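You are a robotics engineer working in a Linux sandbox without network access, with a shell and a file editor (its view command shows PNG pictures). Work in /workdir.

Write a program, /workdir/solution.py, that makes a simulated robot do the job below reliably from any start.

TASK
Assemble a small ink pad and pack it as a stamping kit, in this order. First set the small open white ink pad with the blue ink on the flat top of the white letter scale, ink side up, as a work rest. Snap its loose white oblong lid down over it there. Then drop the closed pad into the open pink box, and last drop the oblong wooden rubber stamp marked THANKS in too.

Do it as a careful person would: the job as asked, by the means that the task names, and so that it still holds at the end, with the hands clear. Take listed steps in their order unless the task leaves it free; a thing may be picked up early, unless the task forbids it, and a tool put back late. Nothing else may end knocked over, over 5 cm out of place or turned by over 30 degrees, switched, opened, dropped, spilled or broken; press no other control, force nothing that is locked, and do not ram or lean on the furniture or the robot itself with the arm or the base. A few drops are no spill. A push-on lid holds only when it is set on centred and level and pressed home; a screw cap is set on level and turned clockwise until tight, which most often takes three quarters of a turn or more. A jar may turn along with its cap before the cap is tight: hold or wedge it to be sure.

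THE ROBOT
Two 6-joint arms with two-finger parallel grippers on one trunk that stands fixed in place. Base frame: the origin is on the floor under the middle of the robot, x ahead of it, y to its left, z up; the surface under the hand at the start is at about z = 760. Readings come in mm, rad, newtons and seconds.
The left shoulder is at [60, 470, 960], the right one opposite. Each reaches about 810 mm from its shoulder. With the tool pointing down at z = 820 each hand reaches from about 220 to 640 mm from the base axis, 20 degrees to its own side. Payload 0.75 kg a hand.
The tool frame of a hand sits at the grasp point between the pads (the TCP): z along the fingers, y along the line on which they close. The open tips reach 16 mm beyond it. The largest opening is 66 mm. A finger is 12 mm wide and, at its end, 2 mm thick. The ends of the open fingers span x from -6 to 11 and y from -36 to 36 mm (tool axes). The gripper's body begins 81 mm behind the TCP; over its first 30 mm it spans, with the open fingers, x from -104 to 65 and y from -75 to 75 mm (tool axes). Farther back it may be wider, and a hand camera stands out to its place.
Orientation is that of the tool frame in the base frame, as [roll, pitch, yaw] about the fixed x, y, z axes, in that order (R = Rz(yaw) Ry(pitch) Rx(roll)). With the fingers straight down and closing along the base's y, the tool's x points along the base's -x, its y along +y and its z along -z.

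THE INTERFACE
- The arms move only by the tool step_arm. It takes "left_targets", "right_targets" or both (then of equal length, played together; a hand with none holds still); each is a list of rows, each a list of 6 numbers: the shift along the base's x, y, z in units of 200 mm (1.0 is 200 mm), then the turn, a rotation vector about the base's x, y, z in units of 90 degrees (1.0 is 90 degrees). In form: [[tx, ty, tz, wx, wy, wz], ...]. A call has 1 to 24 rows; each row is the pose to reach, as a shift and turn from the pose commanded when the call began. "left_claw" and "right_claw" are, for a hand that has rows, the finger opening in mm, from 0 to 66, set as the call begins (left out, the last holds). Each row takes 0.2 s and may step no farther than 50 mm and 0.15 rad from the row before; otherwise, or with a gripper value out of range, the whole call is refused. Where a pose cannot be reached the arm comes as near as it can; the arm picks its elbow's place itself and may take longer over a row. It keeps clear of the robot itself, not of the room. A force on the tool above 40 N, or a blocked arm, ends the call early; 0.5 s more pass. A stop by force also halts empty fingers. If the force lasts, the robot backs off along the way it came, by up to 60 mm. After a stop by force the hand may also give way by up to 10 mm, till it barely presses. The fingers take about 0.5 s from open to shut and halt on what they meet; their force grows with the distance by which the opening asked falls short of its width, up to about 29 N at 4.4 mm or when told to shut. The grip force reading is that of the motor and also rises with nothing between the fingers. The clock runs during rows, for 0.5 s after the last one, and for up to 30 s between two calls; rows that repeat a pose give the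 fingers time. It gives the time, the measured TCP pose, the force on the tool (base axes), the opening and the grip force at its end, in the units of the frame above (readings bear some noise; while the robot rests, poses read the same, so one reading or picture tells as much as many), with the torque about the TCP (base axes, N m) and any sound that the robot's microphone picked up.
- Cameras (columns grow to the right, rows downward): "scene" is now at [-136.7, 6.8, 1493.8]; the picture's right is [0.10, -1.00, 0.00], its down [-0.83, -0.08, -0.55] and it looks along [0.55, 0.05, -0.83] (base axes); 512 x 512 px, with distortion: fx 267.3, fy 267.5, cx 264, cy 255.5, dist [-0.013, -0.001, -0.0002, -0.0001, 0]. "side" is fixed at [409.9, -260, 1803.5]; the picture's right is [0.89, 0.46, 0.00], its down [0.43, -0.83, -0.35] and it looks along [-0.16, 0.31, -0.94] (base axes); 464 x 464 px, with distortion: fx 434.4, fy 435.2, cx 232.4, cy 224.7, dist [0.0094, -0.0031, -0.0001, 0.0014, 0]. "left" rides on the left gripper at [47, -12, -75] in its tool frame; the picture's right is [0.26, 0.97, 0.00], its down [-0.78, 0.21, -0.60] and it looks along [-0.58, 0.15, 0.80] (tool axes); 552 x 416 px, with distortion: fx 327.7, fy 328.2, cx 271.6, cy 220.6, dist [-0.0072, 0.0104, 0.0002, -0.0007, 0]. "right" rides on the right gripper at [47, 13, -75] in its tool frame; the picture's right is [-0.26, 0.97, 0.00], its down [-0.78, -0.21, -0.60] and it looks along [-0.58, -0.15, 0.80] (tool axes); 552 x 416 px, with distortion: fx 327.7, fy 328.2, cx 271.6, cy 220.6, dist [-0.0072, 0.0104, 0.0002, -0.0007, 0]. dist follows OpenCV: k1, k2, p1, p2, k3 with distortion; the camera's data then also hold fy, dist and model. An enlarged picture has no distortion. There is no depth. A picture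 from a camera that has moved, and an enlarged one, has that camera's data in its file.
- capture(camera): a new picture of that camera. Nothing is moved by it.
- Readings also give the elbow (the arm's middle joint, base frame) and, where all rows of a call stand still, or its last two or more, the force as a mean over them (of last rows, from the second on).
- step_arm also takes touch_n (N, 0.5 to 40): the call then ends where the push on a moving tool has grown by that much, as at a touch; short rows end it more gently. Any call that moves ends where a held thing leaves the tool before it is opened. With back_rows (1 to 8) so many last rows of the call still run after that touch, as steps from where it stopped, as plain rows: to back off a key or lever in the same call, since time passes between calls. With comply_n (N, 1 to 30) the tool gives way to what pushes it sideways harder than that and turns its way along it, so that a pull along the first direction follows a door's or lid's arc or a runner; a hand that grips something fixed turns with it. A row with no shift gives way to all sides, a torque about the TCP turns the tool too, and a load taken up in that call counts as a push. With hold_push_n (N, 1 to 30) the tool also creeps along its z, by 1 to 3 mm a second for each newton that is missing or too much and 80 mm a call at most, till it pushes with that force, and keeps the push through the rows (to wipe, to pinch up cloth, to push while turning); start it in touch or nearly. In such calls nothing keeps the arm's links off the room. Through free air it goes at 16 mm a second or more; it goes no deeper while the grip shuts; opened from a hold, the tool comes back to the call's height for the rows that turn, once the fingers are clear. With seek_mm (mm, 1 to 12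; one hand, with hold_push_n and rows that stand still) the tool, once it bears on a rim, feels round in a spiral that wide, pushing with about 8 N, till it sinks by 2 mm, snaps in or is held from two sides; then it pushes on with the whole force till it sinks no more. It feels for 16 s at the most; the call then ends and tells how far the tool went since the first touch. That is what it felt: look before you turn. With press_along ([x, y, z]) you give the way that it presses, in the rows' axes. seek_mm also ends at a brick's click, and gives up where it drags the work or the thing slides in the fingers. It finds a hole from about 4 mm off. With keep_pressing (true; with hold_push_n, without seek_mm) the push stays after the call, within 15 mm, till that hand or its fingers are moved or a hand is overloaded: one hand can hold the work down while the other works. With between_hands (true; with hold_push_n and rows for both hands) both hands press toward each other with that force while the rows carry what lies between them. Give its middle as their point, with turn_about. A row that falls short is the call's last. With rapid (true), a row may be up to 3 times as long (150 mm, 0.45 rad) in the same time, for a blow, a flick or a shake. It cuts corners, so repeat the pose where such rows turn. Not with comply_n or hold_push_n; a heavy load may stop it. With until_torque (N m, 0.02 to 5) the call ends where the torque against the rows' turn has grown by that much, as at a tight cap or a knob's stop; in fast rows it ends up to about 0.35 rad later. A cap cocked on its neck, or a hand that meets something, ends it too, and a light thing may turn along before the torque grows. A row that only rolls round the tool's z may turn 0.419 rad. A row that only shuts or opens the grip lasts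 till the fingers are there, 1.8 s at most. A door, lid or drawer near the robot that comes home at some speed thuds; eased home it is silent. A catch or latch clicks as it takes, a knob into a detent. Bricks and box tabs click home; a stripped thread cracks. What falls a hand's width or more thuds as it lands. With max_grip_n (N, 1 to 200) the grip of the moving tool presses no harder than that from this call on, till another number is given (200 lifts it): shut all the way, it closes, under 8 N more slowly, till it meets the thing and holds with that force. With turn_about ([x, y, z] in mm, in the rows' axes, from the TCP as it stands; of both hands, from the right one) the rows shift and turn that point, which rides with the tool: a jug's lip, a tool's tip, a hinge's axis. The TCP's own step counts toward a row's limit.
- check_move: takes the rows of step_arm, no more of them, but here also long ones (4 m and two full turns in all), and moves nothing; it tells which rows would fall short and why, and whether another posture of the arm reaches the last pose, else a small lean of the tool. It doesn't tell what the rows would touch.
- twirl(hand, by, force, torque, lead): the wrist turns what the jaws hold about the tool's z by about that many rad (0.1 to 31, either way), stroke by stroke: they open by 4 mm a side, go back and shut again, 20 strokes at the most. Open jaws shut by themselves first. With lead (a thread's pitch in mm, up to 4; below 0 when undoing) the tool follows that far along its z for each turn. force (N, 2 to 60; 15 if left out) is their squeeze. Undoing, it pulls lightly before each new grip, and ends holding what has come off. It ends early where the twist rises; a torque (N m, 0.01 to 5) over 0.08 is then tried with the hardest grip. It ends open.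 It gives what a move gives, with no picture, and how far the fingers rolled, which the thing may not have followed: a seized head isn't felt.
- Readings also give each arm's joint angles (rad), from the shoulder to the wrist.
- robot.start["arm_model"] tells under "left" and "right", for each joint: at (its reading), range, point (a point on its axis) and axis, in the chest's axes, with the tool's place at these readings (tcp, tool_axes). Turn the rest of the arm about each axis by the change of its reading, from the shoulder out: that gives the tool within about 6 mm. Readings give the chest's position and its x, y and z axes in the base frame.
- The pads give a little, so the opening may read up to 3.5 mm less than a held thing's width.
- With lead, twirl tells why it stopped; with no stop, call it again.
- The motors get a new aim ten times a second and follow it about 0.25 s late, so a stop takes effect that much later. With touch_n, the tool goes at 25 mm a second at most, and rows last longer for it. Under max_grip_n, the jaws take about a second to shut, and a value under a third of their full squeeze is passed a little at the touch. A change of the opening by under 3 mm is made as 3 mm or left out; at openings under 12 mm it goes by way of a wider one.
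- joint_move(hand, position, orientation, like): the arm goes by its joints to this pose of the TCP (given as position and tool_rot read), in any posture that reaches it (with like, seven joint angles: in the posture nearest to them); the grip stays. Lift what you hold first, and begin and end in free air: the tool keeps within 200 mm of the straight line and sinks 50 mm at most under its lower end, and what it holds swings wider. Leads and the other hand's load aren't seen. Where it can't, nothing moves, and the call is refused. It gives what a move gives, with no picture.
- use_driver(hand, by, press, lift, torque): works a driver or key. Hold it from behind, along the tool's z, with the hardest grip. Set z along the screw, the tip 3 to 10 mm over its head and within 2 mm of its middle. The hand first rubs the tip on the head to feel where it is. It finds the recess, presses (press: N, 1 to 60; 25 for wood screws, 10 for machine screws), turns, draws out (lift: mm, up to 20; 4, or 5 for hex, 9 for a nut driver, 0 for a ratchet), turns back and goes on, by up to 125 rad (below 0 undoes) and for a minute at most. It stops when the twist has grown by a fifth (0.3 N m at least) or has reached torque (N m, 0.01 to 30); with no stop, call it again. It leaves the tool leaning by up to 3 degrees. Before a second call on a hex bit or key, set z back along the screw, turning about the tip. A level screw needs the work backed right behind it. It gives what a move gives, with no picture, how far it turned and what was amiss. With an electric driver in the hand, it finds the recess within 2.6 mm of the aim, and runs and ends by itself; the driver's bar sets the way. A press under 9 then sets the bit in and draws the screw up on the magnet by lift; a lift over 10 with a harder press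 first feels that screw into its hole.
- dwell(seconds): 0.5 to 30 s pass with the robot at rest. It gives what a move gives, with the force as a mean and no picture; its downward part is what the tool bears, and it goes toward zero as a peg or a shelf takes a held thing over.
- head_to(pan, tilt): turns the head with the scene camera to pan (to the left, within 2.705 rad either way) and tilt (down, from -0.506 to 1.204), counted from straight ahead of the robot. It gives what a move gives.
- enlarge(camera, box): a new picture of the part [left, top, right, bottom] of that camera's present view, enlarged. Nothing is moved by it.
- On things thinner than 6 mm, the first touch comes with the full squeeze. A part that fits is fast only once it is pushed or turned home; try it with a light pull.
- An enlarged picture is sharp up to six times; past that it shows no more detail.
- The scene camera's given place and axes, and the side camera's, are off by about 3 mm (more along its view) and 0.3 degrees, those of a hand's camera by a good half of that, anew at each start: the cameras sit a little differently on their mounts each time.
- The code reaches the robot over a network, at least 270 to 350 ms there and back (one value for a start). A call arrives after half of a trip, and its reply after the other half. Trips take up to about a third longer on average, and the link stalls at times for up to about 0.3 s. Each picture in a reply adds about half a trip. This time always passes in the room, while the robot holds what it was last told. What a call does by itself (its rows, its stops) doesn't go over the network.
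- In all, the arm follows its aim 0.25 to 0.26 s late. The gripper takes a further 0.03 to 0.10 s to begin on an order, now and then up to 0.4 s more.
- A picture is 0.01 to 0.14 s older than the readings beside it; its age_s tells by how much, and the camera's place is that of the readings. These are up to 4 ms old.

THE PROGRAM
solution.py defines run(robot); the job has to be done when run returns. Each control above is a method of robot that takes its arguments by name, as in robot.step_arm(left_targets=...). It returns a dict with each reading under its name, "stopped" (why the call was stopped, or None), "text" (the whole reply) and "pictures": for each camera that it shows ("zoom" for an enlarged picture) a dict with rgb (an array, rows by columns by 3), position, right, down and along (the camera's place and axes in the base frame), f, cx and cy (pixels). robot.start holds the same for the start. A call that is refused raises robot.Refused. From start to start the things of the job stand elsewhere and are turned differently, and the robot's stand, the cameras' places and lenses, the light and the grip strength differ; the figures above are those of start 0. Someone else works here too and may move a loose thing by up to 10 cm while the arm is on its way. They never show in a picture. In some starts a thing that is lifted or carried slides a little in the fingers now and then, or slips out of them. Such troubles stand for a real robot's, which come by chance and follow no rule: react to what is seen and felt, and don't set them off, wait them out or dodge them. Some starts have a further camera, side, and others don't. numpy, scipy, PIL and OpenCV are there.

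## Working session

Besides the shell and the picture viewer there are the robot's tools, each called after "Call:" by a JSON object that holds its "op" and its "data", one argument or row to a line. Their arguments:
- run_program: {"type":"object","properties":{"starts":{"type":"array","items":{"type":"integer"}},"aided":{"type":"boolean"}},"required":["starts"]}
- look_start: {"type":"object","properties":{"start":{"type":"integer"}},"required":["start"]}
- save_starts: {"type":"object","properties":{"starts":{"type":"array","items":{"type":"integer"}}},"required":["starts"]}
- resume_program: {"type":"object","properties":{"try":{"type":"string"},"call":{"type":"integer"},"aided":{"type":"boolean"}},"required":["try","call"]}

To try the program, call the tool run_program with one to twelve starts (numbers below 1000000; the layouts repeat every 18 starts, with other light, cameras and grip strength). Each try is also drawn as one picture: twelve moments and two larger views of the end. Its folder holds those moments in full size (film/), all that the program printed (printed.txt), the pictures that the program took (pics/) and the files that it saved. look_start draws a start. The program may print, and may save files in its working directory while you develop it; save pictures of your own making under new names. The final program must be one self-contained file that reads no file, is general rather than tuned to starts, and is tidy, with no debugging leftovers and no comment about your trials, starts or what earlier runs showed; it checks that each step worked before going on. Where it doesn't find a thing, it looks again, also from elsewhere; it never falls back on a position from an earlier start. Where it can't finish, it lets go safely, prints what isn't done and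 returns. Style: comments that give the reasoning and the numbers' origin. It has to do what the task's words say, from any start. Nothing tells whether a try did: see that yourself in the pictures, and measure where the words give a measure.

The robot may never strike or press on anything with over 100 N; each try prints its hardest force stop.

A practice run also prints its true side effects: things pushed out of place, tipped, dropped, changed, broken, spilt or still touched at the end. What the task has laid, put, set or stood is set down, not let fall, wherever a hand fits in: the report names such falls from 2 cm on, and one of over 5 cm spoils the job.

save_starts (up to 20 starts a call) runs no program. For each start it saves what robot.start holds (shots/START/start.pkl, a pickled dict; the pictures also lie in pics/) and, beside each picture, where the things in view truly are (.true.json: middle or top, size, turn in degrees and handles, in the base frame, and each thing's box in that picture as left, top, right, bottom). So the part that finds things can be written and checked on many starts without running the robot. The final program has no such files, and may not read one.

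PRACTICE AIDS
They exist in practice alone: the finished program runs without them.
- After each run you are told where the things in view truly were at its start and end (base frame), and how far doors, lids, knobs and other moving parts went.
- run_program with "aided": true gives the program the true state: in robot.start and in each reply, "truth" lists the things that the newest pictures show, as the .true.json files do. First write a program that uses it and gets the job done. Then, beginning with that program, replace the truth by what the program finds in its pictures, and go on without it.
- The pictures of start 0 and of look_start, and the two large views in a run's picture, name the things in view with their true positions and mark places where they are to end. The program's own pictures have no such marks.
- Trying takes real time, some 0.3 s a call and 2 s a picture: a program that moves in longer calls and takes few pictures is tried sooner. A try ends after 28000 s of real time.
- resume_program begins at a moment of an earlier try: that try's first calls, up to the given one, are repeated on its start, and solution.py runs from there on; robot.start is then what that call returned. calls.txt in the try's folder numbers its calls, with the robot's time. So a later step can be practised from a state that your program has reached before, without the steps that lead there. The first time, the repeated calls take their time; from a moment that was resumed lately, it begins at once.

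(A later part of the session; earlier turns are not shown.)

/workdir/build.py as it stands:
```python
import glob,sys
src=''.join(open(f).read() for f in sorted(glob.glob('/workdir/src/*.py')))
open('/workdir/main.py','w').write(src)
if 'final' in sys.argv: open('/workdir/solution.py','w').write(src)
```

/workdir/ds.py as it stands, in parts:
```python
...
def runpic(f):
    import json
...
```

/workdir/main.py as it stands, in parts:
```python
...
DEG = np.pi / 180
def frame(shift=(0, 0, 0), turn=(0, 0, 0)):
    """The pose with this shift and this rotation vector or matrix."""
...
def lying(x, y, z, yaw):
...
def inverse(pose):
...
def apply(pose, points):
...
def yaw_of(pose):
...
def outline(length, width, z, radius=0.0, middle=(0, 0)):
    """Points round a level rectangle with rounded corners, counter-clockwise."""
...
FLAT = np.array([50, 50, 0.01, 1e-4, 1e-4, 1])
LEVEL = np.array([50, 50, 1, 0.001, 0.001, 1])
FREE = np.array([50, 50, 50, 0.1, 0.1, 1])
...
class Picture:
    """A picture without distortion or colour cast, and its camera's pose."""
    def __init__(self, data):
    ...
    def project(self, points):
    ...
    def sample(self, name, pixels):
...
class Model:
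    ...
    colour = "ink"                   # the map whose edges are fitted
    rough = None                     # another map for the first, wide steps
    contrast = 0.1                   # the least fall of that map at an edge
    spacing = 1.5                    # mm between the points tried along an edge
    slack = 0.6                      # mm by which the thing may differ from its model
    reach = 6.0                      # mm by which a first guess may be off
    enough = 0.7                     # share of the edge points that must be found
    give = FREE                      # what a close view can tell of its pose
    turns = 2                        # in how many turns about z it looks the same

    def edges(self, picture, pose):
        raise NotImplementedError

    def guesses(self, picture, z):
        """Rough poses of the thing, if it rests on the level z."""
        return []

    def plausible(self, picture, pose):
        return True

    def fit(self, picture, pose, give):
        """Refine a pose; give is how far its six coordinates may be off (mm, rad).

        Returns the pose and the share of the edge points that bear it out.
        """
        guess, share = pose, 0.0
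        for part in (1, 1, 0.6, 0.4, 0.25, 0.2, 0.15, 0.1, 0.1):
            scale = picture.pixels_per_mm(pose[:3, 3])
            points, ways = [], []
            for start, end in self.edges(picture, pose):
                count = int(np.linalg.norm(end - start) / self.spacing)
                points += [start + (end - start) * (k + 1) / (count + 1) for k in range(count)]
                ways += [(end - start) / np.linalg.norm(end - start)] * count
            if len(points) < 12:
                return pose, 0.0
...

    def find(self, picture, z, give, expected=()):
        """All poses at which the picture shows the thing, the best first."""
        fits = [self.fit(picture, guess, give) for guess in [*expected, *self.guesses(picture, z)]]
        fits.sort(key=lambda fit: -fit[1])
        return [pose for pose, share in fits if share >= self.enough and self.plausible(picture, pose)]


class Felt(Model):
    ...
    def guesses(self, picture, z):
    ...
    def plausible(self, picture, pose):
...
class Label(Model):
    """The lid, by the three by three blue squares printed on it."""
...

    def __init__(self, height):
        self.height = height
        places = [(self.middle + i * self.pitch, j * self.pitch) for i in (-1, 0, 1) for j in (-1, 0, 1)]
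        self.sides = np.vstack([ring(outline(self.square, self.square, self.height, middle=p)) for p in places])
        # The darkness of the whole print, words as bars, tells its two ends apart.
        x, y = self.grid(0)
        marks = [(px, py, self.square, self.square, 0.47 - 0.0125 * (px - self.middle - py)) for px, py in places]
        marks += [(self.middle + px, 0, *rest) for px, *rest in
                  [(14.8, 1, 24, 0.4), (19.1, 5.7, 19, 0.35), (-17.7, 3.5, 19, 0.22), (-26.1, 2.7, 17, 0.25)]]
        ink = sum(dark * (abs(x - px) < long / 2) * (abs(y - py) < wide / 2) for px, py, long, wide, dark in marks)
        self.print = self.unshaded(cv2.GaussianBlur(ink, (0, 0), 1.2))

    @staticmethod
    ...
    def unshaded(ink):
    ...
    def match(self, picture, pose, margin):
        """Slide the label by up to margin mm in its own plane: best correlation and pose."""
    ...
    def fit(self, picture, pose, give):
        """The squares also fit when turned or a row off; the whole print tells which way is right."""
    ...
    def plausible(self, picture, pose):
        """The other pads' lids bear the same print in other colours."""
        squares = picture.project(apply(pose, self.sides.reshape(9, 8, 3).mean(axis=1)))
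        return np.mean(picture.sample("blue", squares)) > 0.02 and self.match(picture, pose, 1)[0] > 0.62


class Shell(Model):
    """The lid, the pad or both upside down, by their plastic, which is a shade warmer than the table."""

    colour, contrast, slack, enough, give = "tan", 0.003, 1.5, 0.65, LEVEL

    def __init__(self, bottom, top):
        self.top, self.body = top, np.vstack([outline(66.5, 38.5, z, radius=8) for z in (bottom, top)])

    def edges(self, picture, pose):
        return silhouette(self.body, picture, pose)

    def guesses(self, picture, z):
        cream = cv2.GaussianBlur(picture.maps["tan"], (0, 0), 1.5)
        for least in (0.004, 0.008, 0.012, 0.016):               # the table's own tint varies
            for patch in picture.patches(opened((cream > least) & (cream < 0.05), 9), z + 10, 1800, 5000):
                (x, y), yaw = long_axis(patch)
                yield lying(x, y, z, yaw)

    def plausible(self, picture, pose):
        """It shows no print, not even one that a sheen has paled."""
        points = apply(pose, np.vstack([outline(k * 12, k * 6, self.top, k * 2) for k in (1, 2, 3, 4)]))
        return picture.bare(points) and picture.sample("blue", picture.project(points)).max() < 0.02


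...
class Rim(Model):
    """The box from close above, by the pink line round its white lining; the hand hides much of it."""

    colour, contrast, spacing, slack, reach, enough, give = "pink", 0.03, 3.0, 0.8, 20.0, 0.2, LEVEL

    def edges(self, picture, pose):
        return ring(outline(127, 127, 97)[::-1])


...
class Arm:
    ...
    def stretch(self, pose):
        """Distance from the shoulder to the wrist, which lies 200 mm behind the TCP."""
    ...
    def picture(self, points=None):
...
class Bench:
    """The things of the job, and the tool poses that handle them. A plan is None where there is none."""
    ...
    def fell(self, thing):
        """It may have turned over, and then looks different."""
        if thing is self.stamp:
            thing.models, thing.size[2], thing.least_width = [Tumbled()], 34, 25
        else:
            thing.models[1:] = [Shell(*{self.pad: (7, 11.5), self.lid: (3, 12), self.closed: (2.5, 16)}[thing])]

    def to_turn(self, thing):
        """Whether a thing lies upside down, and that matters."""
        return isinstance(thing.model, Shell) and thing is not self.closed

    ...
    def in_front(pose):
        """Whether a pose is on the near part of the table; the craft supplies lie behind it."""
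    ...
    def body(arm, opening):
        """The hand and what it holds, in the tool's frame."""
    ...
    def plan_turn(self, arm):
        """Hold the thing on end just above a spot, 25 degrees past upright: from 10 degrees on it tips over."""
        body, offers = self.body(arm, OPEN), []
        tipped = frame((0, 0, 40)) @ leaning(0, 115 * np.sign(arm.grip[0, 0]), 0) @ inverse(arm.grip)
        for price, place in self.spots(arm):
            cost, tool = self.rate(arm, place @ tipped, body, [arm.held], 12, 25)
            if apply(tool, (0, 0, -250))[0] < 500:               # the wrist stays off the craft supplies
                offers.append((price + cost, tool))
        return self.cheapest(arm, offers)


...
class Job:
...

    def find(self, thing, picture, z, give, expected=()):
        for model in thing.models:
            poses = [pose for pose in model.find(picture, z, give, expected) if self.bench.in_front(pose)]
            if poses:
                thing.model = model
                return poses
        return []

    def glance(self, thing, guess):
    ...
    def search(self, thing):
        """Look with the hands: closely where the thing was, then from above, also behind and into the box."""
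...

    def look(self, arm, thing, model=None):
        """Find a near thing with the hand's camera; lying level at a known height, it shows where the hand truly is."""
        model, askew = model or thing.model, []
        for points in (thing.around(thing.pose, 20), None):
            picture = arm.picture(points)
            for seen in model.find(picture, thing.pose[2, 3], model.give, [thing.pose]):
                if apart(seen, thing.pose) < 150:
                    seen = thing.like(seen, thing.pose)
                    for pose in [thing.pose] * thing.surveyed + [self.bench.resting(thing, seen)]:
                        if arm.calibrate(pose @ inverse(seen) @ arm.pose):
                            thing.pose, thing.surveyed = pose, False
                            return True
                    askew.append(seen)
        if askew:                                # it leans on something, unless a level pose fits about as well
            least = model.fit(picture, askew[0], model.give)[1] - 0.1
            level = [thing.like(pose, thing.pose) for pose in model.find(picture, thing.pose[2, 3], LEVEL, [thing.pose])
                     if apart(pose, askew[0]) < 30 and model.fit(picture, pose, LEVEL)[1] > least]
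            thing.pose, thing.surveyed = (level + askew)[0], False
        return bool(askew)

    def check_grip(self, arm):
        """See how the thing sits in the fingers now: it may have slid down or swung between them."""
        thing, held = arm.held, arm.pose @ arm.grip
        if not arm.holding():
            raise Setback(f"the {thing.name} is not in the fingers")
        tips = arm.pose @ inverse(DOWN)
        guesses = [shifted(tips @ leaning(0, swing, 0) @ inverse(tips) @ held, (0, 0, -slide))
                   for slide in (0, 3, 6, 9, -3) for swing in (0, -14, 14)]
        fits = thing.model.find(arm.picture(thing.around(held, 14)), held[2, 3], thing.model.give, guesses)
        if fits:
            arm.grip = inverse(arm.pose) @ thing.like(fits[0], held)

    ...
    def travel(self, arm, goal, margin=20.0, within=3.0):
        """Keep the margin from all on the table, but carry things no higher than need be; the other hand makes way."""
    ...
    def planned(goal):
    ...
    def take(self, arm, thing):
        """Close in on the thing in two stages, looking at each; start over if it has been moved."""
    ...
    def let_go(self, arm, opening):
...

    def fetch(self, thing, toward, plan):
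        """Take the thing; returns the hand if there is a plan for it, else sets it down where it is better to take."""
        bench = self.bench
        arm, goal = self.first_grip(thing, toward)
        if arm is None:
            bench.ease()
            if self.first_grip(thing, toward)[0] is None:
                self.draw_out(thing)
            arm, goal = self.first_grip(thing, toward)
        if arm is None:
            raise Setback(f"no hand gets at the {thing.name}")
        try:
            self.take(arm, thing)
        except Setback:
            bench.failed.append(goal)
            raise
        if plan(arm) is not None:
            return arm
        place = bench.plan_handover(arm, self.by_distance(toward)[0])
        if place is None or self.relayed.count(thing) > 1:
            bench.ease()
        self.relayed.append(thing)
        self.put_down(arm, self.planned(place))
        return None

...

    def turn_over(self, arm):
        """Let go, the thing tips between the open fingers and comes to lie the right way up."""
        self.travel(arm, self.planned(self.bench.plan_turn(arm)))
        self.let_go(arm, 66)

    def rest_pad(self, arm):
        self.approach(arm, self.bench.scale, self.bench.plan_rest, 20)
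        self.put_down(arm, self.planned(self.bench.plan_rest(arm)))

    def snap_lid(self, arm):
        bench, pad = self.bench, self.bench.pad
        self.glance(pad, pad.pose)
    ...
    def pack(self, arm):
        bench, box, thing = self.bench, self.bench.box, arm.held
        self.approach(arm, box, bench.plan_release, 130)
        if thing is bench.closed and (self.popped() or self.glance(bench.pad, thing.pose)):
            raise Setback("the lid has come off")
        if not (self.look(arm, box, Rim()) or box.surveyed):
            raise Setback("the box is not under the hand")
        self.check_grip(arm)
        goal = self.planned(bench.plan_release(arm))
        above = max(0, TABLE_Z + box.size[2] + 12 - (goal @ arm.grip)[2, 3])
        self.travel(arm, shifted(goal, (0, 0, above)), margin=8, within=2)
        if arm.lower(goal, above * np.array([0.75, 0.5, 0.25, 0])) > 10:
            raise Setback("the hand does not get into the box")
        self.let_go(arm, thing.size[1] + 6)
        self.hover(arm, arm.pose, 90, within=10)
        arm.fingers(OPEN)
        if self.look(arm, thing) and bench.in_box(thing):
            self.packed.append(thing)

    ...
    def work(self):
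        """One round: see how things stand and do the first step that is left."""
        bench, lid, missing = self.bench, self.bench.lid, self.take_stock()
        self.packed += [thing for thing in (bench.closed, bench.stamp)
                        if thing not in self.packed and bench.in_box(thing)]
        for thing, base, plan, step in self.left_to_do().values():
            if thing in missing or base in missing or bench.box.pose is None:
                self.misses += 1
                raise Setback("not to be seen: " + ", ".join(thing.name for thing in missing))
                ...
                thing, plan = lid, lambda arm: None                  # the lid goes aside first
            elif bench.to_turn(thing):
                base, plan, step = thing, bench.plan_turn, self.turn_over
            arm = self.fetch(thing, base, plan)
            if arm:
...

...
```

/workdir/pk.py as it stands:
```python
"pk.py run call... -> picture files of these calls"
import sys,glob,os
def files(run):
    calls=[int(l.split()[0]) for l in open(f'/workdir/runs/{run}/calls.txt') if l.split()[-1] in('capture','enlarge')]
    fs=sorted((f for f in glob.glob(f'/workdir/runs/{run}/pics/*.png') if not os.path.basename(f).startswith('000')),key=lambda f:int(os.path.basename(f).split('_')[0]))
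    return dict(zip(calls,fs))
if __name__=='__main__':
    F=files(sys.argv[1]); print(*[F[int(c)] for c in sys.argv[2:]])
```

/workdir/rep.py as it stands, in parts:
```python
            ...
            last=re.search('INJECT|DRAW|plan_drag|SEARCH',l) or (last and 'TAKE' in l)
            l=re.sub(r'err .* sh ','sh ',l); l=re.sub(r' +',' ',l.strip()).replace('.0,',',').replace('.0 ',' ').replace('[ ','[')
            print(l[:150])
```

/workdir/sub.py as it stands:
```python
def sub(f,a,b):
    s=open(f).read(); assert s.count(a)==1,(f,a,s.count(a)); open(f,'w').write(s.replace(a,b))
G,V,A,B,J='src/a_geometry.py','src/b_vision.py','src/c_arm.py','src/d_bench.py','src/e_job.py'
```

```bash
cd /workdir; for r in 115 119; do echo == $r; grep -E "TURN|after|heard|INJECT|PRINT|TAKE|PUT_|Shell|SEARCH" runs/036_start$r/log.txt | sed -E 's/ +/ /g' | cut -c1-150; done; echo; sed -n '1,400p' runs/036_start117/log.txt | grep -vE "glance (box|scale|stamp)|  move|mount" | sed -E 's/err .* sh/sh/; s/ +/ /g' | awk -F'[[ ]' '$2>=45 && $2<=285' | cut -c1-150
```

```text
== 115
[18 5s] TAKE left ink pad
[30 41s] TURN_OVER left
[42 96s] TURNED [1.23, 0.58, 2.73, -1.68, 1.4, -2.68]
[43 96s] after TRUE [295.0, 348.0] z760.0 y-11.0 t0
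[44 96s] after TRUE [295.0, 348.0] z760.0 y-11.0 t0
[60 142s] TAKE left ink pad
[80 185s] PUT_DOWN left 
[94 206s] TAKE left lid
[108 239s] PUT_DOWN left 
[110 251s] PRINT Setback: the left hand stopped in row 1 (left hand): the held thing left the tool; the commanded pose is now the measured one
[121 265s] TAKE left lid
[145 312s] ! heard: snap
[151 318s] PUT_DOWN left 
[167 342s] TAKE left closed pad
[203 425s] TAKE right stamp
[235 502s] PRINT Done.
== 119
[17 5s] TAKE left ink pad
[29 39s] PUT_DOWN left 
[44 60s] TAKE left lid
[55 91s] PUT_DOWN left 
[72 135s] TAKE left lid
[94 180s] ! heard: snap
[99 184s] PUT_DOWN left 
[116 211s] TAKE left closed pad
[126 240s] INJECTED POP
[128 243s] PUT_DOWN left 
[146 278s] TAKE right closed pad
[184 364s] TAKE right stamp
[216 446s] PRINT Done.

[45 62s] glance ink pad True Felt [389.7 171. 778. ] y-41.9 t0.0 TRUE [385.0, 171.0] z778.0 y48.0 t0
[46 62s] glance lid True Label [465.4 39.3 760. ] y0.0 t0.0 
[47 62s] TAKE left lid
[48 67s] fingers 54.0 53.8 0.0
[53 88s] look lid True 1 [465.4 39.3 760. ] y0.0 t0.0 sh [1.0, 1.0] TRUE [460.0, 40.0] z760.0 y-90.0 t0
[55 91s] look lid True 1 [465.9 39.3 760. ] y0.1 t0.0 sh [1.0, 1.0] TRUE [460.0, 40.0] z760.0 y-90.0 t0
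[58 96s] lower 2 [-0. -0.3 -1.1][ 0.1 -0.4 0.2] F [ 3. -2. 4.]
[59 98s] fingers 0 37.3 30.7
[59 98s] PUT_DOWN left 
[63 122s] grip lid [ 0.4 0.5 -0.6][ 0. 0.1 -0.3] [ 2.8 -0.8 22. ] sh [1.0, 1.0] [400.7 321.4 780.4] y160.2 t0.2 TRUE [394.0, 324.0] z778.0 y70.0 t1
[65 127s] lower 2 [ 2.3 -0.3 2.2][-0.1 -0.7 0.3] F [-11. 6. 6.]
[66 129s] fingers 54.0 54.1 0.1
[69 141s] WORK
[73 141s] glance ink pad True Felt [389.6 170.7 778. ] y-41.9 t0.0 TRUE [385.0, 171.0] z778.0 y48.0 t0
[74 141s] glance lid True Label [401.7 322.6 760. ] y160.1 t0.0 TRUE [397.0, 322.0] z760.0 y70.0 t0
[75 141s] TAKE left lid
[76 147s] fingers 54.0 54.1 0.1
[79 158s] look lid True 1 [401.7 322.6 760. ] y160.1 t0.0 sh [1.0, 1.0] TRUE [397.0, 322.0] z760.0 y70.0 t0
[81 162s] look lid True 1 [402. 322.7 760. ] y160.1 t0.0 sh [1.0, 1.0] TRUE [397.0, 322.0] z760.0 y70.0 t0
[84 166s] lower 2 [-0.6 0.5 -0.3][ 0.1 0.2 -0. ] F [-17. 8. 8.]
[85 168s] fingers 0 38.0 29.9
[85 168s] TURN_OVER left
[91 199s] fingers 66 66.0 0.0
[91 199s] TURNED [-0.22, 0.69, 2.24, 1.77, 1.24, -2.94]
[92 199s] after TRUE [439.0, 385.0] z760.0 y30.0 t180
[93 199s] after TRUE [439.0, 385.0] z760.0 y30.0 t180
[99 226s] WORK
[103 226s] glance ink pad True Felt [389.5 170.7 778. ] y-41.9 t0.0 TRUE [385.0, 171.0] z778.0 y48.0 t0
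[104 226s] glance lid False Label [460.2 359.7 760. ] y-59.4 t0.0 TRUE [439.0, 385.0] z760.0 y30.0 t180
[109 236s] fingers 54.0 53.8 0.1
[113 245s] look lid True 2 [440.1 382.6 755.6] y29.6 t0.0 sh [1.0, 1.0] TRUE [439.0, 385.0] z760.0 y30.0 t180
[113 245s] SEARCH lid True [440.1 382.6 755.6] y29.6 t0.0 TRUE [439.0, 385.0] z760.0 y30.0 t180
[113 245s] TAKE left lid
[114 249s] fingers 54.0 53.8 0.2
[117 255s] look lid True 2 [442.3 385.7 752.3] y-60.4 t0.0 sh [1.0, 1.0] TRUE [439.0, 385.0] z760.0 y30.0 t180
[120 262s] look lid True 2 [442.4 387.9 749.7] y-60.3 t0.0 sh [1.0, 1.0] TRUE [439.0, 385.0] z760.0 y30.0 t180
[124 269s] look lid True 2 [442.5 387.3 747.3] y-60.4 t0.0 sh [1.0, 1.0] TRUE [439.0, 385.0] z760.0 y30.0 t180
[127 275s] lower 2 [2. 0.3 4.1][ 0. -0.3 0. ] F [-3. 2. 15.]
[128 276s] lower 1 [2.3 0.5 4.1][ 0.1 -0.4 0. ] F [-2. 2. 23.]
[129 278s] STOPPED stopped in row 1 (left hand): the force on the tool passed its limit at 40 N (the readings are from after the stop); the commanded 
[129 278s] PRINT Setback: the left hand stopped in row 1 (left hand): the force on the tool passed its limit at 40 N (the readings are from after the 
[130 279s] PUT_BACK left
[130 279s] PUT_DOWN left 
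[135 285s] grip lid [ 0. 2.2 -0.9][-0.4 0.5 -0.4] [ 4.3 -0.1 26.9] sh [1.0, 1.0] [444.1 389. 781.4] y-60.1 t0.9 TRUE [440.0, 386.0] z792.0 y30.0 t179
[137 290s] lower 2 [-0.2 1.4 -0.7][ 0.4 0. -0.3] F [ 1. -0. 6.]
[138 292s] fingers 54.0 53.5 0.1
[142 307s] WORK
[146 307s] glance ink pad True Felt [389.6 170.7 778. ] y-41.9 t0.0 TRUE [385.0, 171.0] z778.0 y48.0 t0
[147 307s] glance lid False Label [442.3 388.9 760. ] y-60.7 t0.0 TRUE [438.0, 386.0] z760.0 y29.0 t180
[152 316s] fingers 54.0 53.5 0.1
[157 328s] look lid True 2 [440.2 383.5 748.5] y28.6 t0.6 sh [0.59, 0.59] TRUE [438.0, 386.0] z760.0 y29.0 t180
[157 328s] SEARCH lid True [440.2 383.5 748.5] y28.6 t0.6 TRUE [438.0, 386.0] z760.0 y29.0 t180
[157 328s] DRAW_OUT lid
[158 333s] fingers 54.0 53.5 0.0
[161 336s] look lid True 2 [442.4 388.6 748.6] y-61.3 t0.6 sh [1.0, 1.0] TRUE [438.0, 386.0] z760.0 y29.0 t180
[161 336s] plan_drag None
[161 336s] PRINT Setback: no hand gets to the place
[164 349s] WORK
[168 349s] glance ink pad True Felt [389.6 170.7 778. ] y-41.9 t0.0 TRUE [385.0, 171.0] z778.0 y48.0 t0
[169 349s] glance lid False Label [442.4 388.6 748.6] y-61.3 t0.6 TRUE [438.0, 386.0] z760.0 y29.0 t180
[175 362s] SEARCH lid True [439.3 389. 760. ] y-61.4 t0.0 TRUE [438.0, 386.0] z760.0 y29.0 t180
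[175 362s] TAKE left lid
[176 364s] fingers 54.0 53.5 0.0
[180 371s] look lid True 2 [438.4 385.9 757.2] y28.7 t0.0 sh [0.97, 0.97] TRUE [438.0, 386.0] z760.0 y29.0 t180
[183 379s] look lid True 2 [443.5 390.4 753.5] y-61.4 t0.0 sh [1.0, 1.0] TRUE [438.0, 386.0] z760.0 y29.0 t180
[186 387s] look lid True 2 [440.2 383.8 750.4] y28.5 t0.0 sh [1.0, 1.0] TRUE [438.0, 386.0] z760.0 y29.0 t180
[186 387s] PRINT Setback: no hand gets to the place
[189 402s] WORK
[193 402s] glance ink pad True Felt [389.6 170.7 778. ] y-41.9 t0.0 TRUE [385.0, 171.0] z778.0 y48.0 t0
[194 402s] glance lid False Label [440.2 383.8 750.4] y28.5 t0.0 TRUE [438.0, 386.0] z760.0 y29.0 t180
[200 415s] SEARCH lid True [439.4 389.3 760. ] y-61.5 t0.0 TRUE [438.0, 386.0] z760.0 y29.0 t180
[200 415s] TAKE left lid
[201 418s] fingers 54.0 53.5 0.0
[205 429s] look lid True 2 [443.2 381.4 756.3] y28.5 t0.0 sh [1.0, 1.0] TRUE [438.0, 386.0] z760.0 y29.0 t180
[210 445s] look lid True 2 [443.5 389.9 752.1] y-61.3 t0.0 sh [1.0, 1.0] TRUE [438.0, 386.0] z760.0 y29.0 t180
[215 461s] look lid True 2 [443.4 388.2 749.5] y-61.4 t0.0 sh [1.0, 1.0] TRUE [438.0, 386.0] z760.0 y29.0 t180
[219 467s] look lid True 2 [443.1 388.3 748.7] y-61.3 t0.0 sh [1.0, 1.0] TRUE [438.0, 386.0] z760.0 y29.0 t180
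[222 474s] lower 2 [3.9 0.2 3.5][-0.4 -0.6 0.6] F [-11. 3. 5.]
[223 475s] lower 1 [4.2 0.2 2.6][-0.3 -0.7 0.5] F [ 6. 0. 17.]
[224 477s] fingers 0 38.0 29.8
[224 477s] SNAP_LID left
[225 477s] glance ink pad True Felt [389.5 170.7 778. ] y-41.9 t0.0 TRUE [385.0, 171.0] z778.0 y48.0 t0
[230 493s] grip lid [-0.4 -4.2 0.4][ 0.7 0.4 -0. ] [ 1. -0.2 26.9] sh [1.0, 1.0] [359.3 114. 809. ] y138.3 t1.0 TRUE [353.0, 114.0] z820.0 y-132.0 t17
[231 493s] look ink pad True 1 [389.5 170.7 778. ] y-41.9 t0.0 sh [0.8, 0.8] TRUE [385.0, 171.0] z778.0 y48.0 t0
[231 493s] SEAT_LID left
[234 500s] grip lid [-0. -0. 0.][ 0. -0.1 0. ] [ 1. -0.2 26.9] sh [1.0, 1.0] [389.2 171.5 803.2] y138.2 t0.3 TRUE [385.0, 172.0] z815.0 y-132.0 t180
[240 510s] lower 2 [-1.5 0.5 -2.4][ 0.4 0.5 -0.2] F [-2. 2. 5.]
[245 517s] press 4 [-2.4 1. -2.9][-0.1 0.1 0.3] F [-2. 2. 5.]
[247 520s] grip lid [-0.1 0.1 -0.4][-0.4 -0.4 -0.3] [ 0.8 -0.1 26.5] sh [1.0, 1.0] [360.6 112.4 810.3] y138.6 t0.4 TRUE [356.0, 113.0] z822.0 y-132.0 
[248 520s] look ink pad True 1 [387.2 172.6 778. ] y-41.7 t0.0 sh [1.0, 1.0] TRUE [384.0, 172.0] z778.0 y48.0 t0
[248 520s] SEAT_LID left
[250 525s] grip lid [ 0. -0. 0.][ 0. -0. 0.] [ 0.8 -0.1 26.5] sh [1.0, 1.0] [387.6 172. 802.9] y138.2 t0.5 TRUE [384.0, 172.0] z813.0 y-132.0 t179
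[255 534s] lower 2 [-0.4 0.1 1.4][0.1 0.1 0.1] F [-11. 10. 3.]
[260 541s] press 4 [ 2. -1.3 -3. ][ 0.1 -0.1 -0.5] F [-10. 8. 1.]
[262 544s] grip lid [-0.2 0. -0.1][-0. -0.5 -0.1] [ 0.7 -0.1 26.4] sh [1.0, 1.0] [361.8 113.3 811.3] y138.1 t0.6 TRUE [357.0, 113.0] z822.0 y-132.0 t1
[263 544s] look ink pad True 1 [387.8 172.2 778. ] y-42.0 t0.0 sh [1.0, 1.0] TRUE [384.0, 171.0] z778.0 y48.0 t0
[263 544s] SEAT_LID left
[266 551s] grip lid [-0.1 0. 0. ][ 0. -0.1 0. ] [ 0.6 -0.1 26.4] sh [1.0, 1.0] [389.9 173.5 803.7] y138.0 t0.0 TRUE [386.0, 174.0] z814.0 y-132.0 t180
[272 561s] lower 2 [-1.5 1.3 -1.4][ 0.3 0.4 -0.2] F [-4. 4. 5.]
[277 568s] press 4 [-1.2 1.3 -4.1][-0. 0.2 -0.4] F [-2. 1. 6.]
[279 571s] grip lid [-0.4 0. -1.8][-0.1 -0.7 -0.3] [ 0.3 -0. 24.6] sh [1.0, 1.0] [362.6 112.3 810.1] y138.8 t1.3 TRUE [358.0, 113.0] z820.0 y-131.0 t1
[280 571s] look ink pad True 1 [386.9 173.4 778. ] y-42.0 t0.0 sh [1.0, 1.0] TRUE [384.0, 172.0] z778.0 y48.0 t0
[280 571s] PRINT Setback: the lid does not go on
[281 576s] PUT_BACK left
[281 576s] PUT_DOWN left 
[284 585s] grip lid [ 0. -0. -0.][-0. 0. -0.] [ 0.3 -0. 24.6] sh [1.0, 1.0] [442.5 390.2 778.7] y118.8 t0.2 TRUE [440.0, 389.0] z789.0 y-151.0 t179
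```

```bash
cd /workdir && python3 sheet.py pics/a.png 3 0.85 $(python3 pk.py 036_start117 92 93 104 113 117 124) && sed -n '1,200p' runs/036_start115/log.txt | awk -F'[[ ]' '$2>=29 && $2<=45' | sed -E 's/ +/ /g' | cut -c1-160; sed -n '30,44p' runs/036_start115/calls.txt | tr '\n' ';'
```

```text
[29 39s] lower 2 [-0.8 0.5 0.1][-0.2 0.3 0.1] F [1. 3. 8.]
[30 41s] fingers 0 37.8 33.5
[30 41s] TURN_OVER left
[37 83s] ! left hand out of reach, approached as far as the arm can: row 19 (row 19: the arm would meet the robot's body; short by 3.0 mm and 0.07 rad)
[38 84s] ! left hand out of reach, approached as far as the arm can: row 2 (row 2: the arm would meet the robot's body; short by 2.0 mm and 0.07 rad)
[41 95s] move l 11 [302.3 360.9 806.4] [-0.9 18.3 36.1][-12.6 -6. 21.2] F [ 3. -4. 5.] s157
[42 96s] fingers 66 65.7 0.2
[42 96s] TURNED [1.23, 0.58, 2.73, -1.68, 1.4, -2.68]
[43 96s] after TRUE [295.0, 348.0] z760.0 y-11.0 t0
[44 96s] after TRUE [295.0, 348.0] z760.0 y-11.0 t0
30 41.1 s step_arm;31 49.8 s step_arm;32 55.5 s step_arm;33 61.1 s step_arm;34 66.8 s step_arm;35 72.4 s step_arm;36 78.0 s step_arm;37 82.7 s step_arm;38 83.9 s step_arm;39 87.6 s step_arm;40 91.3 s step_arm;41 94.7 s step_arm;42 96.4 s step_arm;43 96.7 s capture;44 97.2 s capture;
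```

View /workdir/pics/a.png

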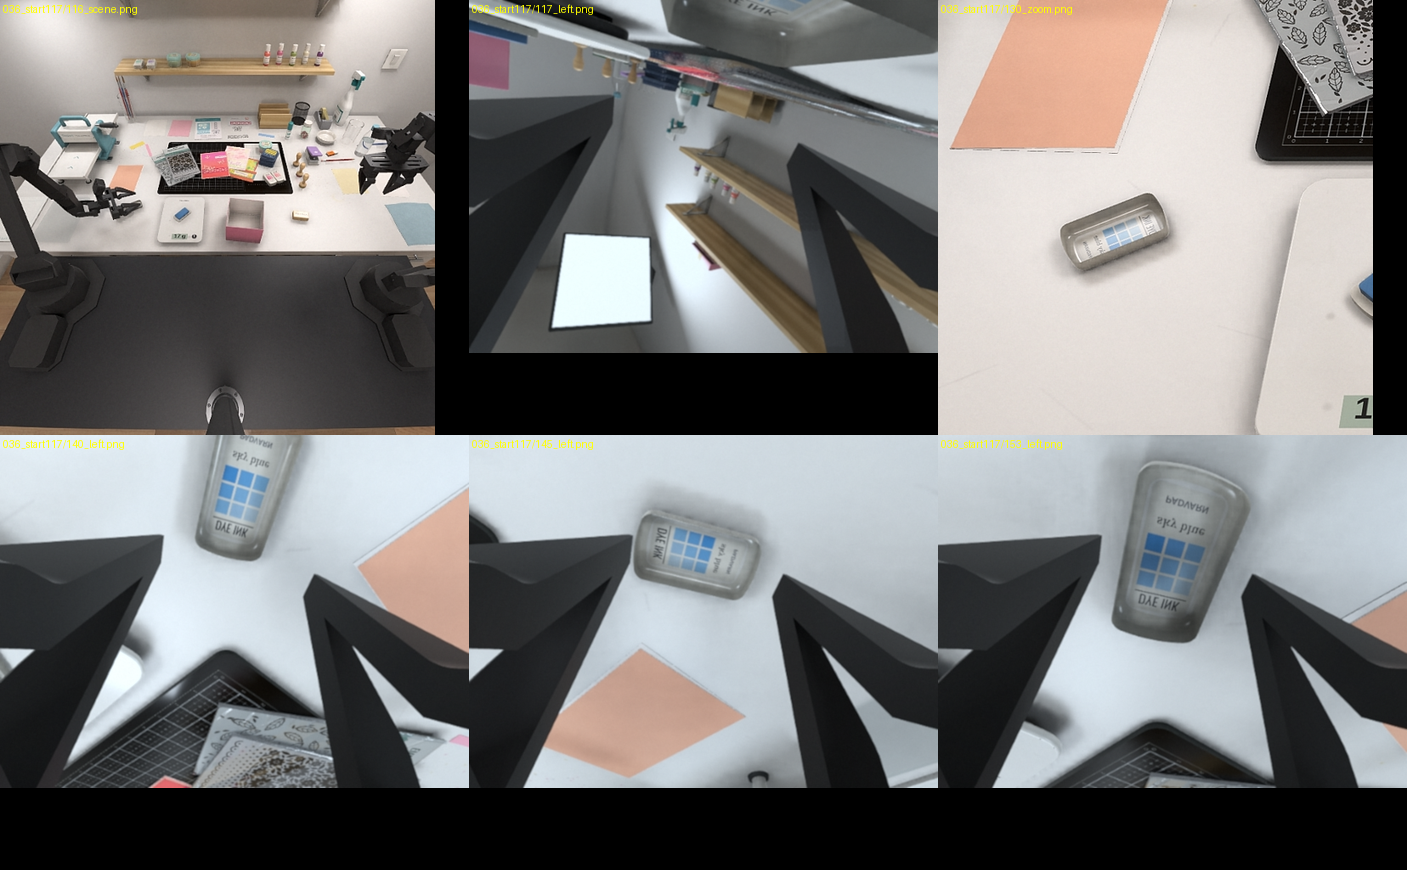

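```bash
cd /workdir && cat ds.py | grep -A12 "def runpic"; cat > t15.py <<'E'
"upright against mirrored label: scores"
import sys,pk,ds,re,glob,numpy as np,pickle,os
from main import *
np.set_printoptions(precision=2,suppress=True,linewidth=200)
def cases(r,most):
    F=pk.files(r); t=open(f'runs/{r}/log.txt').read(); n=0
    for m in re.finditer(r'\[(\d+) \d+s\]  (glance|look|grip) lid (.*)',t):
        tr=re.search(r'TRUE \[([-\d.]+), ([-\d.]+)\] z([\d.]+) y([-\d.]+) t(\d+)',m[3])
        if tr and int(m[1]) in F and (int(tr[5])<8 or int(tr[5])>172):
            n+=1
            if n<=most: yield r,int(m[1]),m[2],F[int(m[1])],[float(x) for x in tr.groups()]
if __name__=='__main__':
    C=[c for c in cases('036_start117',200) if c[4][4]>90][:int(sys.argv[1])]
    for r in sorted(glob.glob('runs/02[2378]_*')): C+=list(cases(r[5:],200))[:int(sys.argv[2])]
    up,dn=Label(12),Label(0.5); dn.print=dn.print[::-1].copy()
    R={}
    for r,n,kind,f,(x,y,z,yaw,t) in C:
        p=Picture(ds.runpic(f)); give=FLAT if kind=='glance' else FREE; zz=z if t<90 else z-0
        s=[]
        for m in (up,dn):
            fits=[m.fit(p,g,give) for g in m.guesses(p,zz)]
            s.append(max([(m.match(p,q,1)[0],sh) for q,sh in fits if sh>0.4],default=(0,0)))
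        R.setdefault((t>90,kind),[]).append([*s[0],*s[1],s[0][0]-s[1][0]])
    for k,v in sorted(R.items()):
        v=np.array(v); print('flipped' if k[0] else 'upright',k[1],len(v)); print(np.percentile(v,[0,10,50,90,100],axis=0))
E
export OMP_NUM_THREADS=1; time python3 t15.py 60 8
```

```text
def runpic(f):
    import json
    d=json.load(open(f[:-4]+'.json')); d=d.get('camera',d) if isinstance(d.get('camera'),dict) else d
    d['rgb']=cv2.imread(f)[...,::-1].copy(); return d
upright glance 24
[[0.   0.   0.   0.   0.  ]
 [0.46 0.43 0.13 0.12 0.02]
 [0.92 0.96 0.83 0.95 0.08]
 [0.93 1.   0.85 1.   0.1 ]
 [0.94 1.   0.86 1.   0.47]]
upright grip 68
[[0.   0.   0.   0.   0.  ]
 [0.61 1.   0.   0.   0.06]
 [0.84 1.   0.   0.   0.82]
 [0.87 1.   0.78 1.   0.87]
 [0.88 1.   0.79 1.   0.88]]
upright look 97
[[ 0.    0.    0.    0.   -0.81]
 [ 0.82  1.    0.    0.    0.06]
 [ 0.87  1.    0.79  1.    0.08]
 [ 0.9   1.    0.82  1.    0.86]
 [ 0.9   1.    0.83  1.    0.9 ]]
flipped glance 10
[[ 0.48  0.58  0.49  0.63 -0.06]
 [ 0.48  0.59  0.5   0.64 -0.06]
 [ 0.52  0.84  0.51  0.84  0.02]
 [ 0.53  0.87  0.54  0.87  0.02]
 [ 0.53  0.88  0.54  0.88  0.02]]
flipped grip 17
[[ 0.    0.    0.72  1.   -0.81]
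 [ 0.    0.    0.77  1.   -0.81]
 [ 0.    0.    0.81  1.   -0.81]
 [ 0.    0.    0.81  1.   -0.73]
 [ 0.73  1.    0.81  1.   -0.07]]
flipped look 33
[[ 0.67  0.97  0.75  0.97 -0.1 ]
 [ 0.75  1.    0.82  1.   -0.09]
 [ 0.79  1.    0.87  1.   -0.08]
 [ 0.81  1.    0.88  1.   -0.07]
 [ 0.82  1.    0.89  1.   -0.07]]
real	3m27.746s
user	3m21.226s
sys	0m0.742s
```

```bash
cd /workdir && cat > ed.py <<'E'
from sub import *
sub(V,'''    def __init__(self, height):
        self.height = height
''','''    def __init__(self, height, upside_down=False):
        """The lid is translucent: upside down, it shows its print mirrored."""
        self.height, self.upside_down = height, upside_down
''')
sub(V,'''        self.print = self.unshaded(cv2.GaussianBlur(ink, (0, 0), 1.2))
''','''        self.print = self.unshaded(cv2.GaussianBlur(ink[::-1] if upside_down else ink, (0, 0), 1.2))
''')
sub(V,'''    def fit(self, picture, pose, give):
        """The squares also fit when turned or a row off; the whole print tells which way is right."""
        pose, middle = super().fit(picture, pose, give)[0], frame((self.middle, 0, 0))
        ways = [pose @ middle @ lying(i * self.pitch, j * self.pitch, 0, k * np.pi / 2) @ inverse(middle)
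                for i, j in itertools.product((0, -1, 1), repeat=2) for k in range(4)]
        return super().fit(picture, max(ways, key=lambda pose: self.match(picture, pose, 1)[0]), give)
''','''    def best_way(self, picture, pose):
        """The squares also fit when turned or a row off; returns the whole print's best correlation and its pose."""
        middle = frame((self.middle, 0, 0))
        ways = [pose @ middle @ lying(i * self.pitch, j * self.pitch, 0, k * np.pi / 2) @ inverse(middle)
                for i, j in itertools.product((0, -1, 1), repeat=2) for k in range(4)]
        return max(((self.match(picture, way, 1)[0], way) for way in ways), key=lambda match: match[0])

    def fit(self, picture, pose, give):
        return super().fit(picture, self.best_way(picture, super().fit(picture, pose, give)[0])[1], give)
''')
sub(V,'''        """The other pads' lids bear the same print in other colours."""
        squares = picture.project(apply(pose, self.sides.reshape(9, 8, 3).mean(axis=1)))
        return np.mean(picture.sample("blue", squares)) > 0.02 and self.match(picture, pose, 1)[0] > 0.62
''','''        """The other pads' lids bear the same print in other colours. Its mirror image matches some 0.08 worse."""
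        squares = picture.project(apply(pose, self.sides.reshape(9, 8, 3).mean(axis=1)))
        least = max(0.62, self.best_way(picture, pose @ np.diag([1, -1, 1, 1]))[0] - 0.03)
        return np.mean(picture.sample("blue", squares)) > 0.02 and self.match(picture, pose, 1)[0] > least
''')
sub(V,'''    turns = 2                        # in how many turns about z it looks the same
''','''    turns = 2                        # in how many turns about z it looks the same
    upside_down = False              # whether it shows the thing so
''')
sub(V,'''    """The lid, the pad or both upside down, by their plastic, which is a shade warmer than the table."""

    colour, contrast, slack, enough, give = "tan", 0.003, 1.5, 0.65, LEVEL
''','''    """The pad upside down, open or closed, by its plastic, which is a shade warmer than the table."""

    colour, contrast, slack, enough, give, upside_down = "tan", 0.003, 1.5, 0.65, LEVEL, True
''')
sub(V,'''    colour, contrast, spacing, slack, reach, enough, give = "pink", 0.03, 3.0, 0.8, 20.0, 0.2, LEVEL
''','''    colour, contrast, spacing, slack, reach, enough, give, turns = "pink", 0.03, 3.0, 0.8, 20.0, 0.2, LEVEL, 4
''')
sub(B,'''            thing.models[1:] = [Shell(*{self.pad: (7, 11.5), self.lid: (3, 12), self.closed: (2.5, 16)}[thing])]
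''','''            backs = {self.pad: Shell(7, 11.5), self.lid: Label(0.5, upside_down=True), self.closed: Shell(2.5, 16)}
            thing.models[1:] = [backs[thing]]
''')
sub(B,"isinstance(thing.model, Shell) and","thing.model.upside_down and")
sub(B,'''            if apply(tool, (0, 0, -250))[0] < 500:               # the wrist stays off the craft supplies
''','''            # The wrist stays off the craft supplies and off the robot's body.
            if apply(tool, (0, 0, -250))[0] < 500 and arm.stretch(tool) > 300:
''')
sub(J,'''    def find(self, thing, picture, z, give, expected=()):
        for model in thing.models:
            poses = [pose for pose in model.find(picture, z, give, expected) if self.bench.in_front(pose)]
            if poses:
                thing.model = model
                return poses
        return []
''','''    def find(self, thing, picture, z, give=None, expected=(), models=None):
        for model in models or thing.models:
            poses = list(filter(self.bench.in_front, model.find(picture, z, give, expected)))
            if poses:
                thing.model = model
                return poses
        return []
''')
sub(V,'''    def find(self, picture, z, give, expected=()):
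        """All poses at which the picture shows the thing, the best first."""
''','''    def find(self, picture, z, give=None, expected=()):
        """All poses at which the picture shows the thing, the best first."""
        give = self.give if give is None else give
''')
sub(J,'''    def look(self, arm, thing, model=None):''','''    def look(self, arm, thing, models=None):''')
sub(J,'''        model, askew = model or thing.model, []
''','''        askew = []
''')
sub(J,"for seen in model.find(picture, thing.pose[2, 3], model.give, [thing.pose]):","for seen in self.find(thing, picture, thing.pose[2, 3], None, [thing.pose], models):")
sub(J,'''            least = model.fit(picture, askew[0], model.give)[1] - 0.1
''','''            model = thing.model
            least = model.fit(picture, askew[0], model.give)[1] - 0.1
''')
sub(J,"held[2, 3], thing.model.give, guesses)","held[2, 3], None, guesses)")
sub(J,"self.look(arm, box, Rim())","self.look(arm, box, [Rim()])")
sub(J,'''            elif bench.to_turn(thing):
                base, plan, step = thing, bench.plan_turn, self.turn_over
''','')
sub(J,'''        if plan(arm) is not None:
            return arm
''','''        if not bench.to_turn(thing) and plan(arm) is not None:
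            return arm
        if bench.to_turn(thing) and self.turn_over(arm):
            return None
''')
sub(J,'''    def turn_over(self, arm):
        """Let go, the thing tips between the open fingers and comes to lie the right way up."""
        self.travel(arm, self.planned(self.bench.plan_turn(arm)))
        self.let_go(arm, 66)

''','')
sub(J,'''    def fetch(self, thing, toward, plan):
        """Take the thing; returns the hand if there is a plan for it, else sets it down where it is better to take."""
''','''    def turn_over(self, arm):
        """Let the held thing tip over between the open fingers; returns whether the grip allowed that."""
        goal = self.bench.plan_turn(arm)
        if goal is not None:
            self.travel(arm, goal)
            self.let_go(arm, 66)
        return goal is not None

    def fetch(self, thing, toward, plan):
        """Take the thing; returns the hand if there is a plan for it, else lays it down so that it is better to take."""
''')
E
python3 ed.py && python3 build.py && awk 'length>120' main.py
cat > t16.py <<'E'
"which of the lid's two models answers, on upright and flipped lids"
from t15 import *
C=[c for c in cases('036_start117',200) if c[4][4]>90][:40] if sys.argv[1]=='0' else []
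for r in sorted(glob.glob('runs/02[12378]_*'))[int(sys.argv[1])::2]: C+=list(cases(r[5:],200))[:int(sys.argv[2])]
up,dn=Label(12),Label(0.5,True); R={}; M=[]
for r,n,kind,f,(x,y,z,yaw,t) in C:
    p=Picture(ds.runpic(f)); give=FLAT if kind=='glance' else FREE
    if t>90 and kind=='grip': continue
    fits=[up.fit(p,g,give) for g in up.guesses(p,z)]; fits=[q for q,s in fits if s>=.6]
    old=[q for q in fits if up.match(p,q,1)[0]>.62]; new=[q for q in fits if up.plausible(p,q)]
    if old and t<90: M.append((round(max(up.match(p,q,1)[0]-up.best_way(p,q@np.diag([1,-1,1,1]))[0] for q in old),3),r,n))
    ans='up' if new else 'down' if dn.find(p,z,give) else 'none'
    R.setdefault(('flipped' if t>90 else 'upright',kind,bool(old),ans),[]).append((r[4:],n))
for k,v in sorted(R.items()): print(k,len(v),v[:3] if len(v)<6 else '')
print(sorted(M)[:6])
E
export OMP_NUM_THREADS=1; python3 t16.py 0 7 > o1.txt 2>&1 & python3 t16.py 1 7 > o2.txt 2>&1; wait; cat o1.txt o2.txt
python3 - <<'E'
import ds; from main import *
for n in ('228','229','247_scene','248','249','250'):
    import glob; p=Picture(ds.runpic(glob.glob(f'runs/030_start200/pics/{n}*.png')[0])); m=Shell(7,11.5)
    print(n,[(q[:2,3].round(),round(yaw_of(q)/DEG),round(m.fit(p,q,FLAT)[1],2)) for q in m.find(p,760,FLAT)][:2])
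E
```

```text
        """Take the thing; returns the hand if there is a plan for it, else lays it down so that it is better to take."""
('flipped', 'glance', False, 'none') 7 
('flipped', 'look', True, 'down') 24 
('upright', 'glance', True, 'up') 10 
('upright', 'grip', False, 'none') 3 [('start38', 62), ('start51', 59), ('start55', 63)]
('upright', 'grip', True, 'up') 34 
('upright', 'look', False, 'none') 1 [('start51', 52)]
('upright', 'look', True, 'up') 61 
[(0.015, '021_start38', 83), (0.015, '023_start55', 84), (0.015, '028_start96', 65), (0.021, '027_start91', 95), (0.029, '021_start47', 76), (0.039, '023_start59', 83)]
('upright', 'glance', False, 'none') 5 [('start60', 74), ('start60', 118), ('start60', 162)]
('upright', 'glance', True, 'up') 17 
('upright', 'grip', False, 'none') 6 
('upright', 'grip', True, 'up') 25 
('upright', 'look', False, 'none') 1 [('start66', 54)]
('upright', 'look', True, 'up') 56 
[(-0.014, '027_start92', 113), (0.016, '023_start56', 84), (0.036, '021_start40', 80), (0.036, '021_start40', 115), (0.036, '021_start40', 150), (0.038, '021_start40', 185)]
228 []
229 []
247_scene []
248 []
249 []
250 []
```

```bash
cd /workdir && sed -i 's/\[0\] - 0.03)/[0] - 0.04)/; s/else lays it down so that it is better to take."""/else lays it down to be better taken."""/' src/b_vision.py src/e_job.py && python3 build.py && awk 'length>120' main.py; cat > t17.py <<'E'
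import ds,glob,sys; from main import *
m=Shell(7,11.5); out=[]
for f in sys.argv[1:]:
    p=Picture(ds.runpic(f)); G=list(m.guesses(p,760)); print(f[-22:],len(G))
    for g in G:
        q,s=m.fit(p,g,FLAT); pts=apply(q,np.vstack([outline(k*12,k*6,m.top,k*2) for k in (1,2,3,4)])); px=p.project(pts)
        if Bench.in_front(q): print('  ',q[:2,3].round(),round(yaw_of(q)/DEG),round(s,2),m.plausible(p,q),{n:np.round([p.sample(n,px).min(),p.sample(n,px).max()],3).tolist() for n in('dark','tan','rose')})
    out.append(cv2.resize(np.hstack([np.clip(128+p.maps['tan']*2500,0,255),np.clip(128-p.maps['dark']*300,0,255)]).astype(np.uint8),(800,400)))
cv2.imwrite('pics/a.png',np.vstack(out))
E
python3 t17.py runs/030_start200/pics/22[89]_zoom.png
```

```text
t200/pics/228_zoom.png 2
   [ 579. -294.] 2 0.37 False {'dark': [0.09000000357627869, 0.9539999961853027], 'tan': [-0.004000000189989805, 0.09399999678134918], 'rose': [-0.008999999612569809, 0.041999999433755875]}
   [406. -24.] -2 0.31 False {'dark': [0.25699999928474426, 0.4129999876022339], 'tan': [0.008999999612569809, 0.01600000075995922], 'rose': [0.004000000189989805, 0.012000000104308128]}
t200/pics/229_zoom.png 5
   [223.  19.] -90 0.35 False {'dark': [0.017999999225139618, 0.5820000171661377], 'tan': [-0.006000000052154064, 0.02500000037252903], 'rose': [-0.004999999888241291, 0.010999999940395355]}
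   [214.  17.] -91 0.33 False {'dark': [0.03099999949336052, 0.7900000214576721], 'tan': [-0.006000000052154064, 0.23899999260902405], 'rose': [-0.004999999888241291, 0.10100000351667404]}
   [214.  17.] -91 0.34 False {'dark': [0.03099999949336052, 0.7900000214576721], 'tan': [-0.006000000052154064, 0.23899999260902405], 'rose': [-0.004999999888241291, 0.10100000351667404]}
   [214.  17.] -91 0.33 False {'dark': [0.03099999949336052, 0.7900000214576721], 'tan': [-0.006000000052154064, 0.23899999260902405], 'rose': [-0.004999999888241291, 0.10100000351667404]}
   [299. -92.] -62 0.33 False {'dark': [0.09399999678134918, 0.4189999997615814], 'tan': [0.012000000104308128, 0.03999999910593033], 'rose': [0.007000000216066837, 0.023000000044703484]}
```

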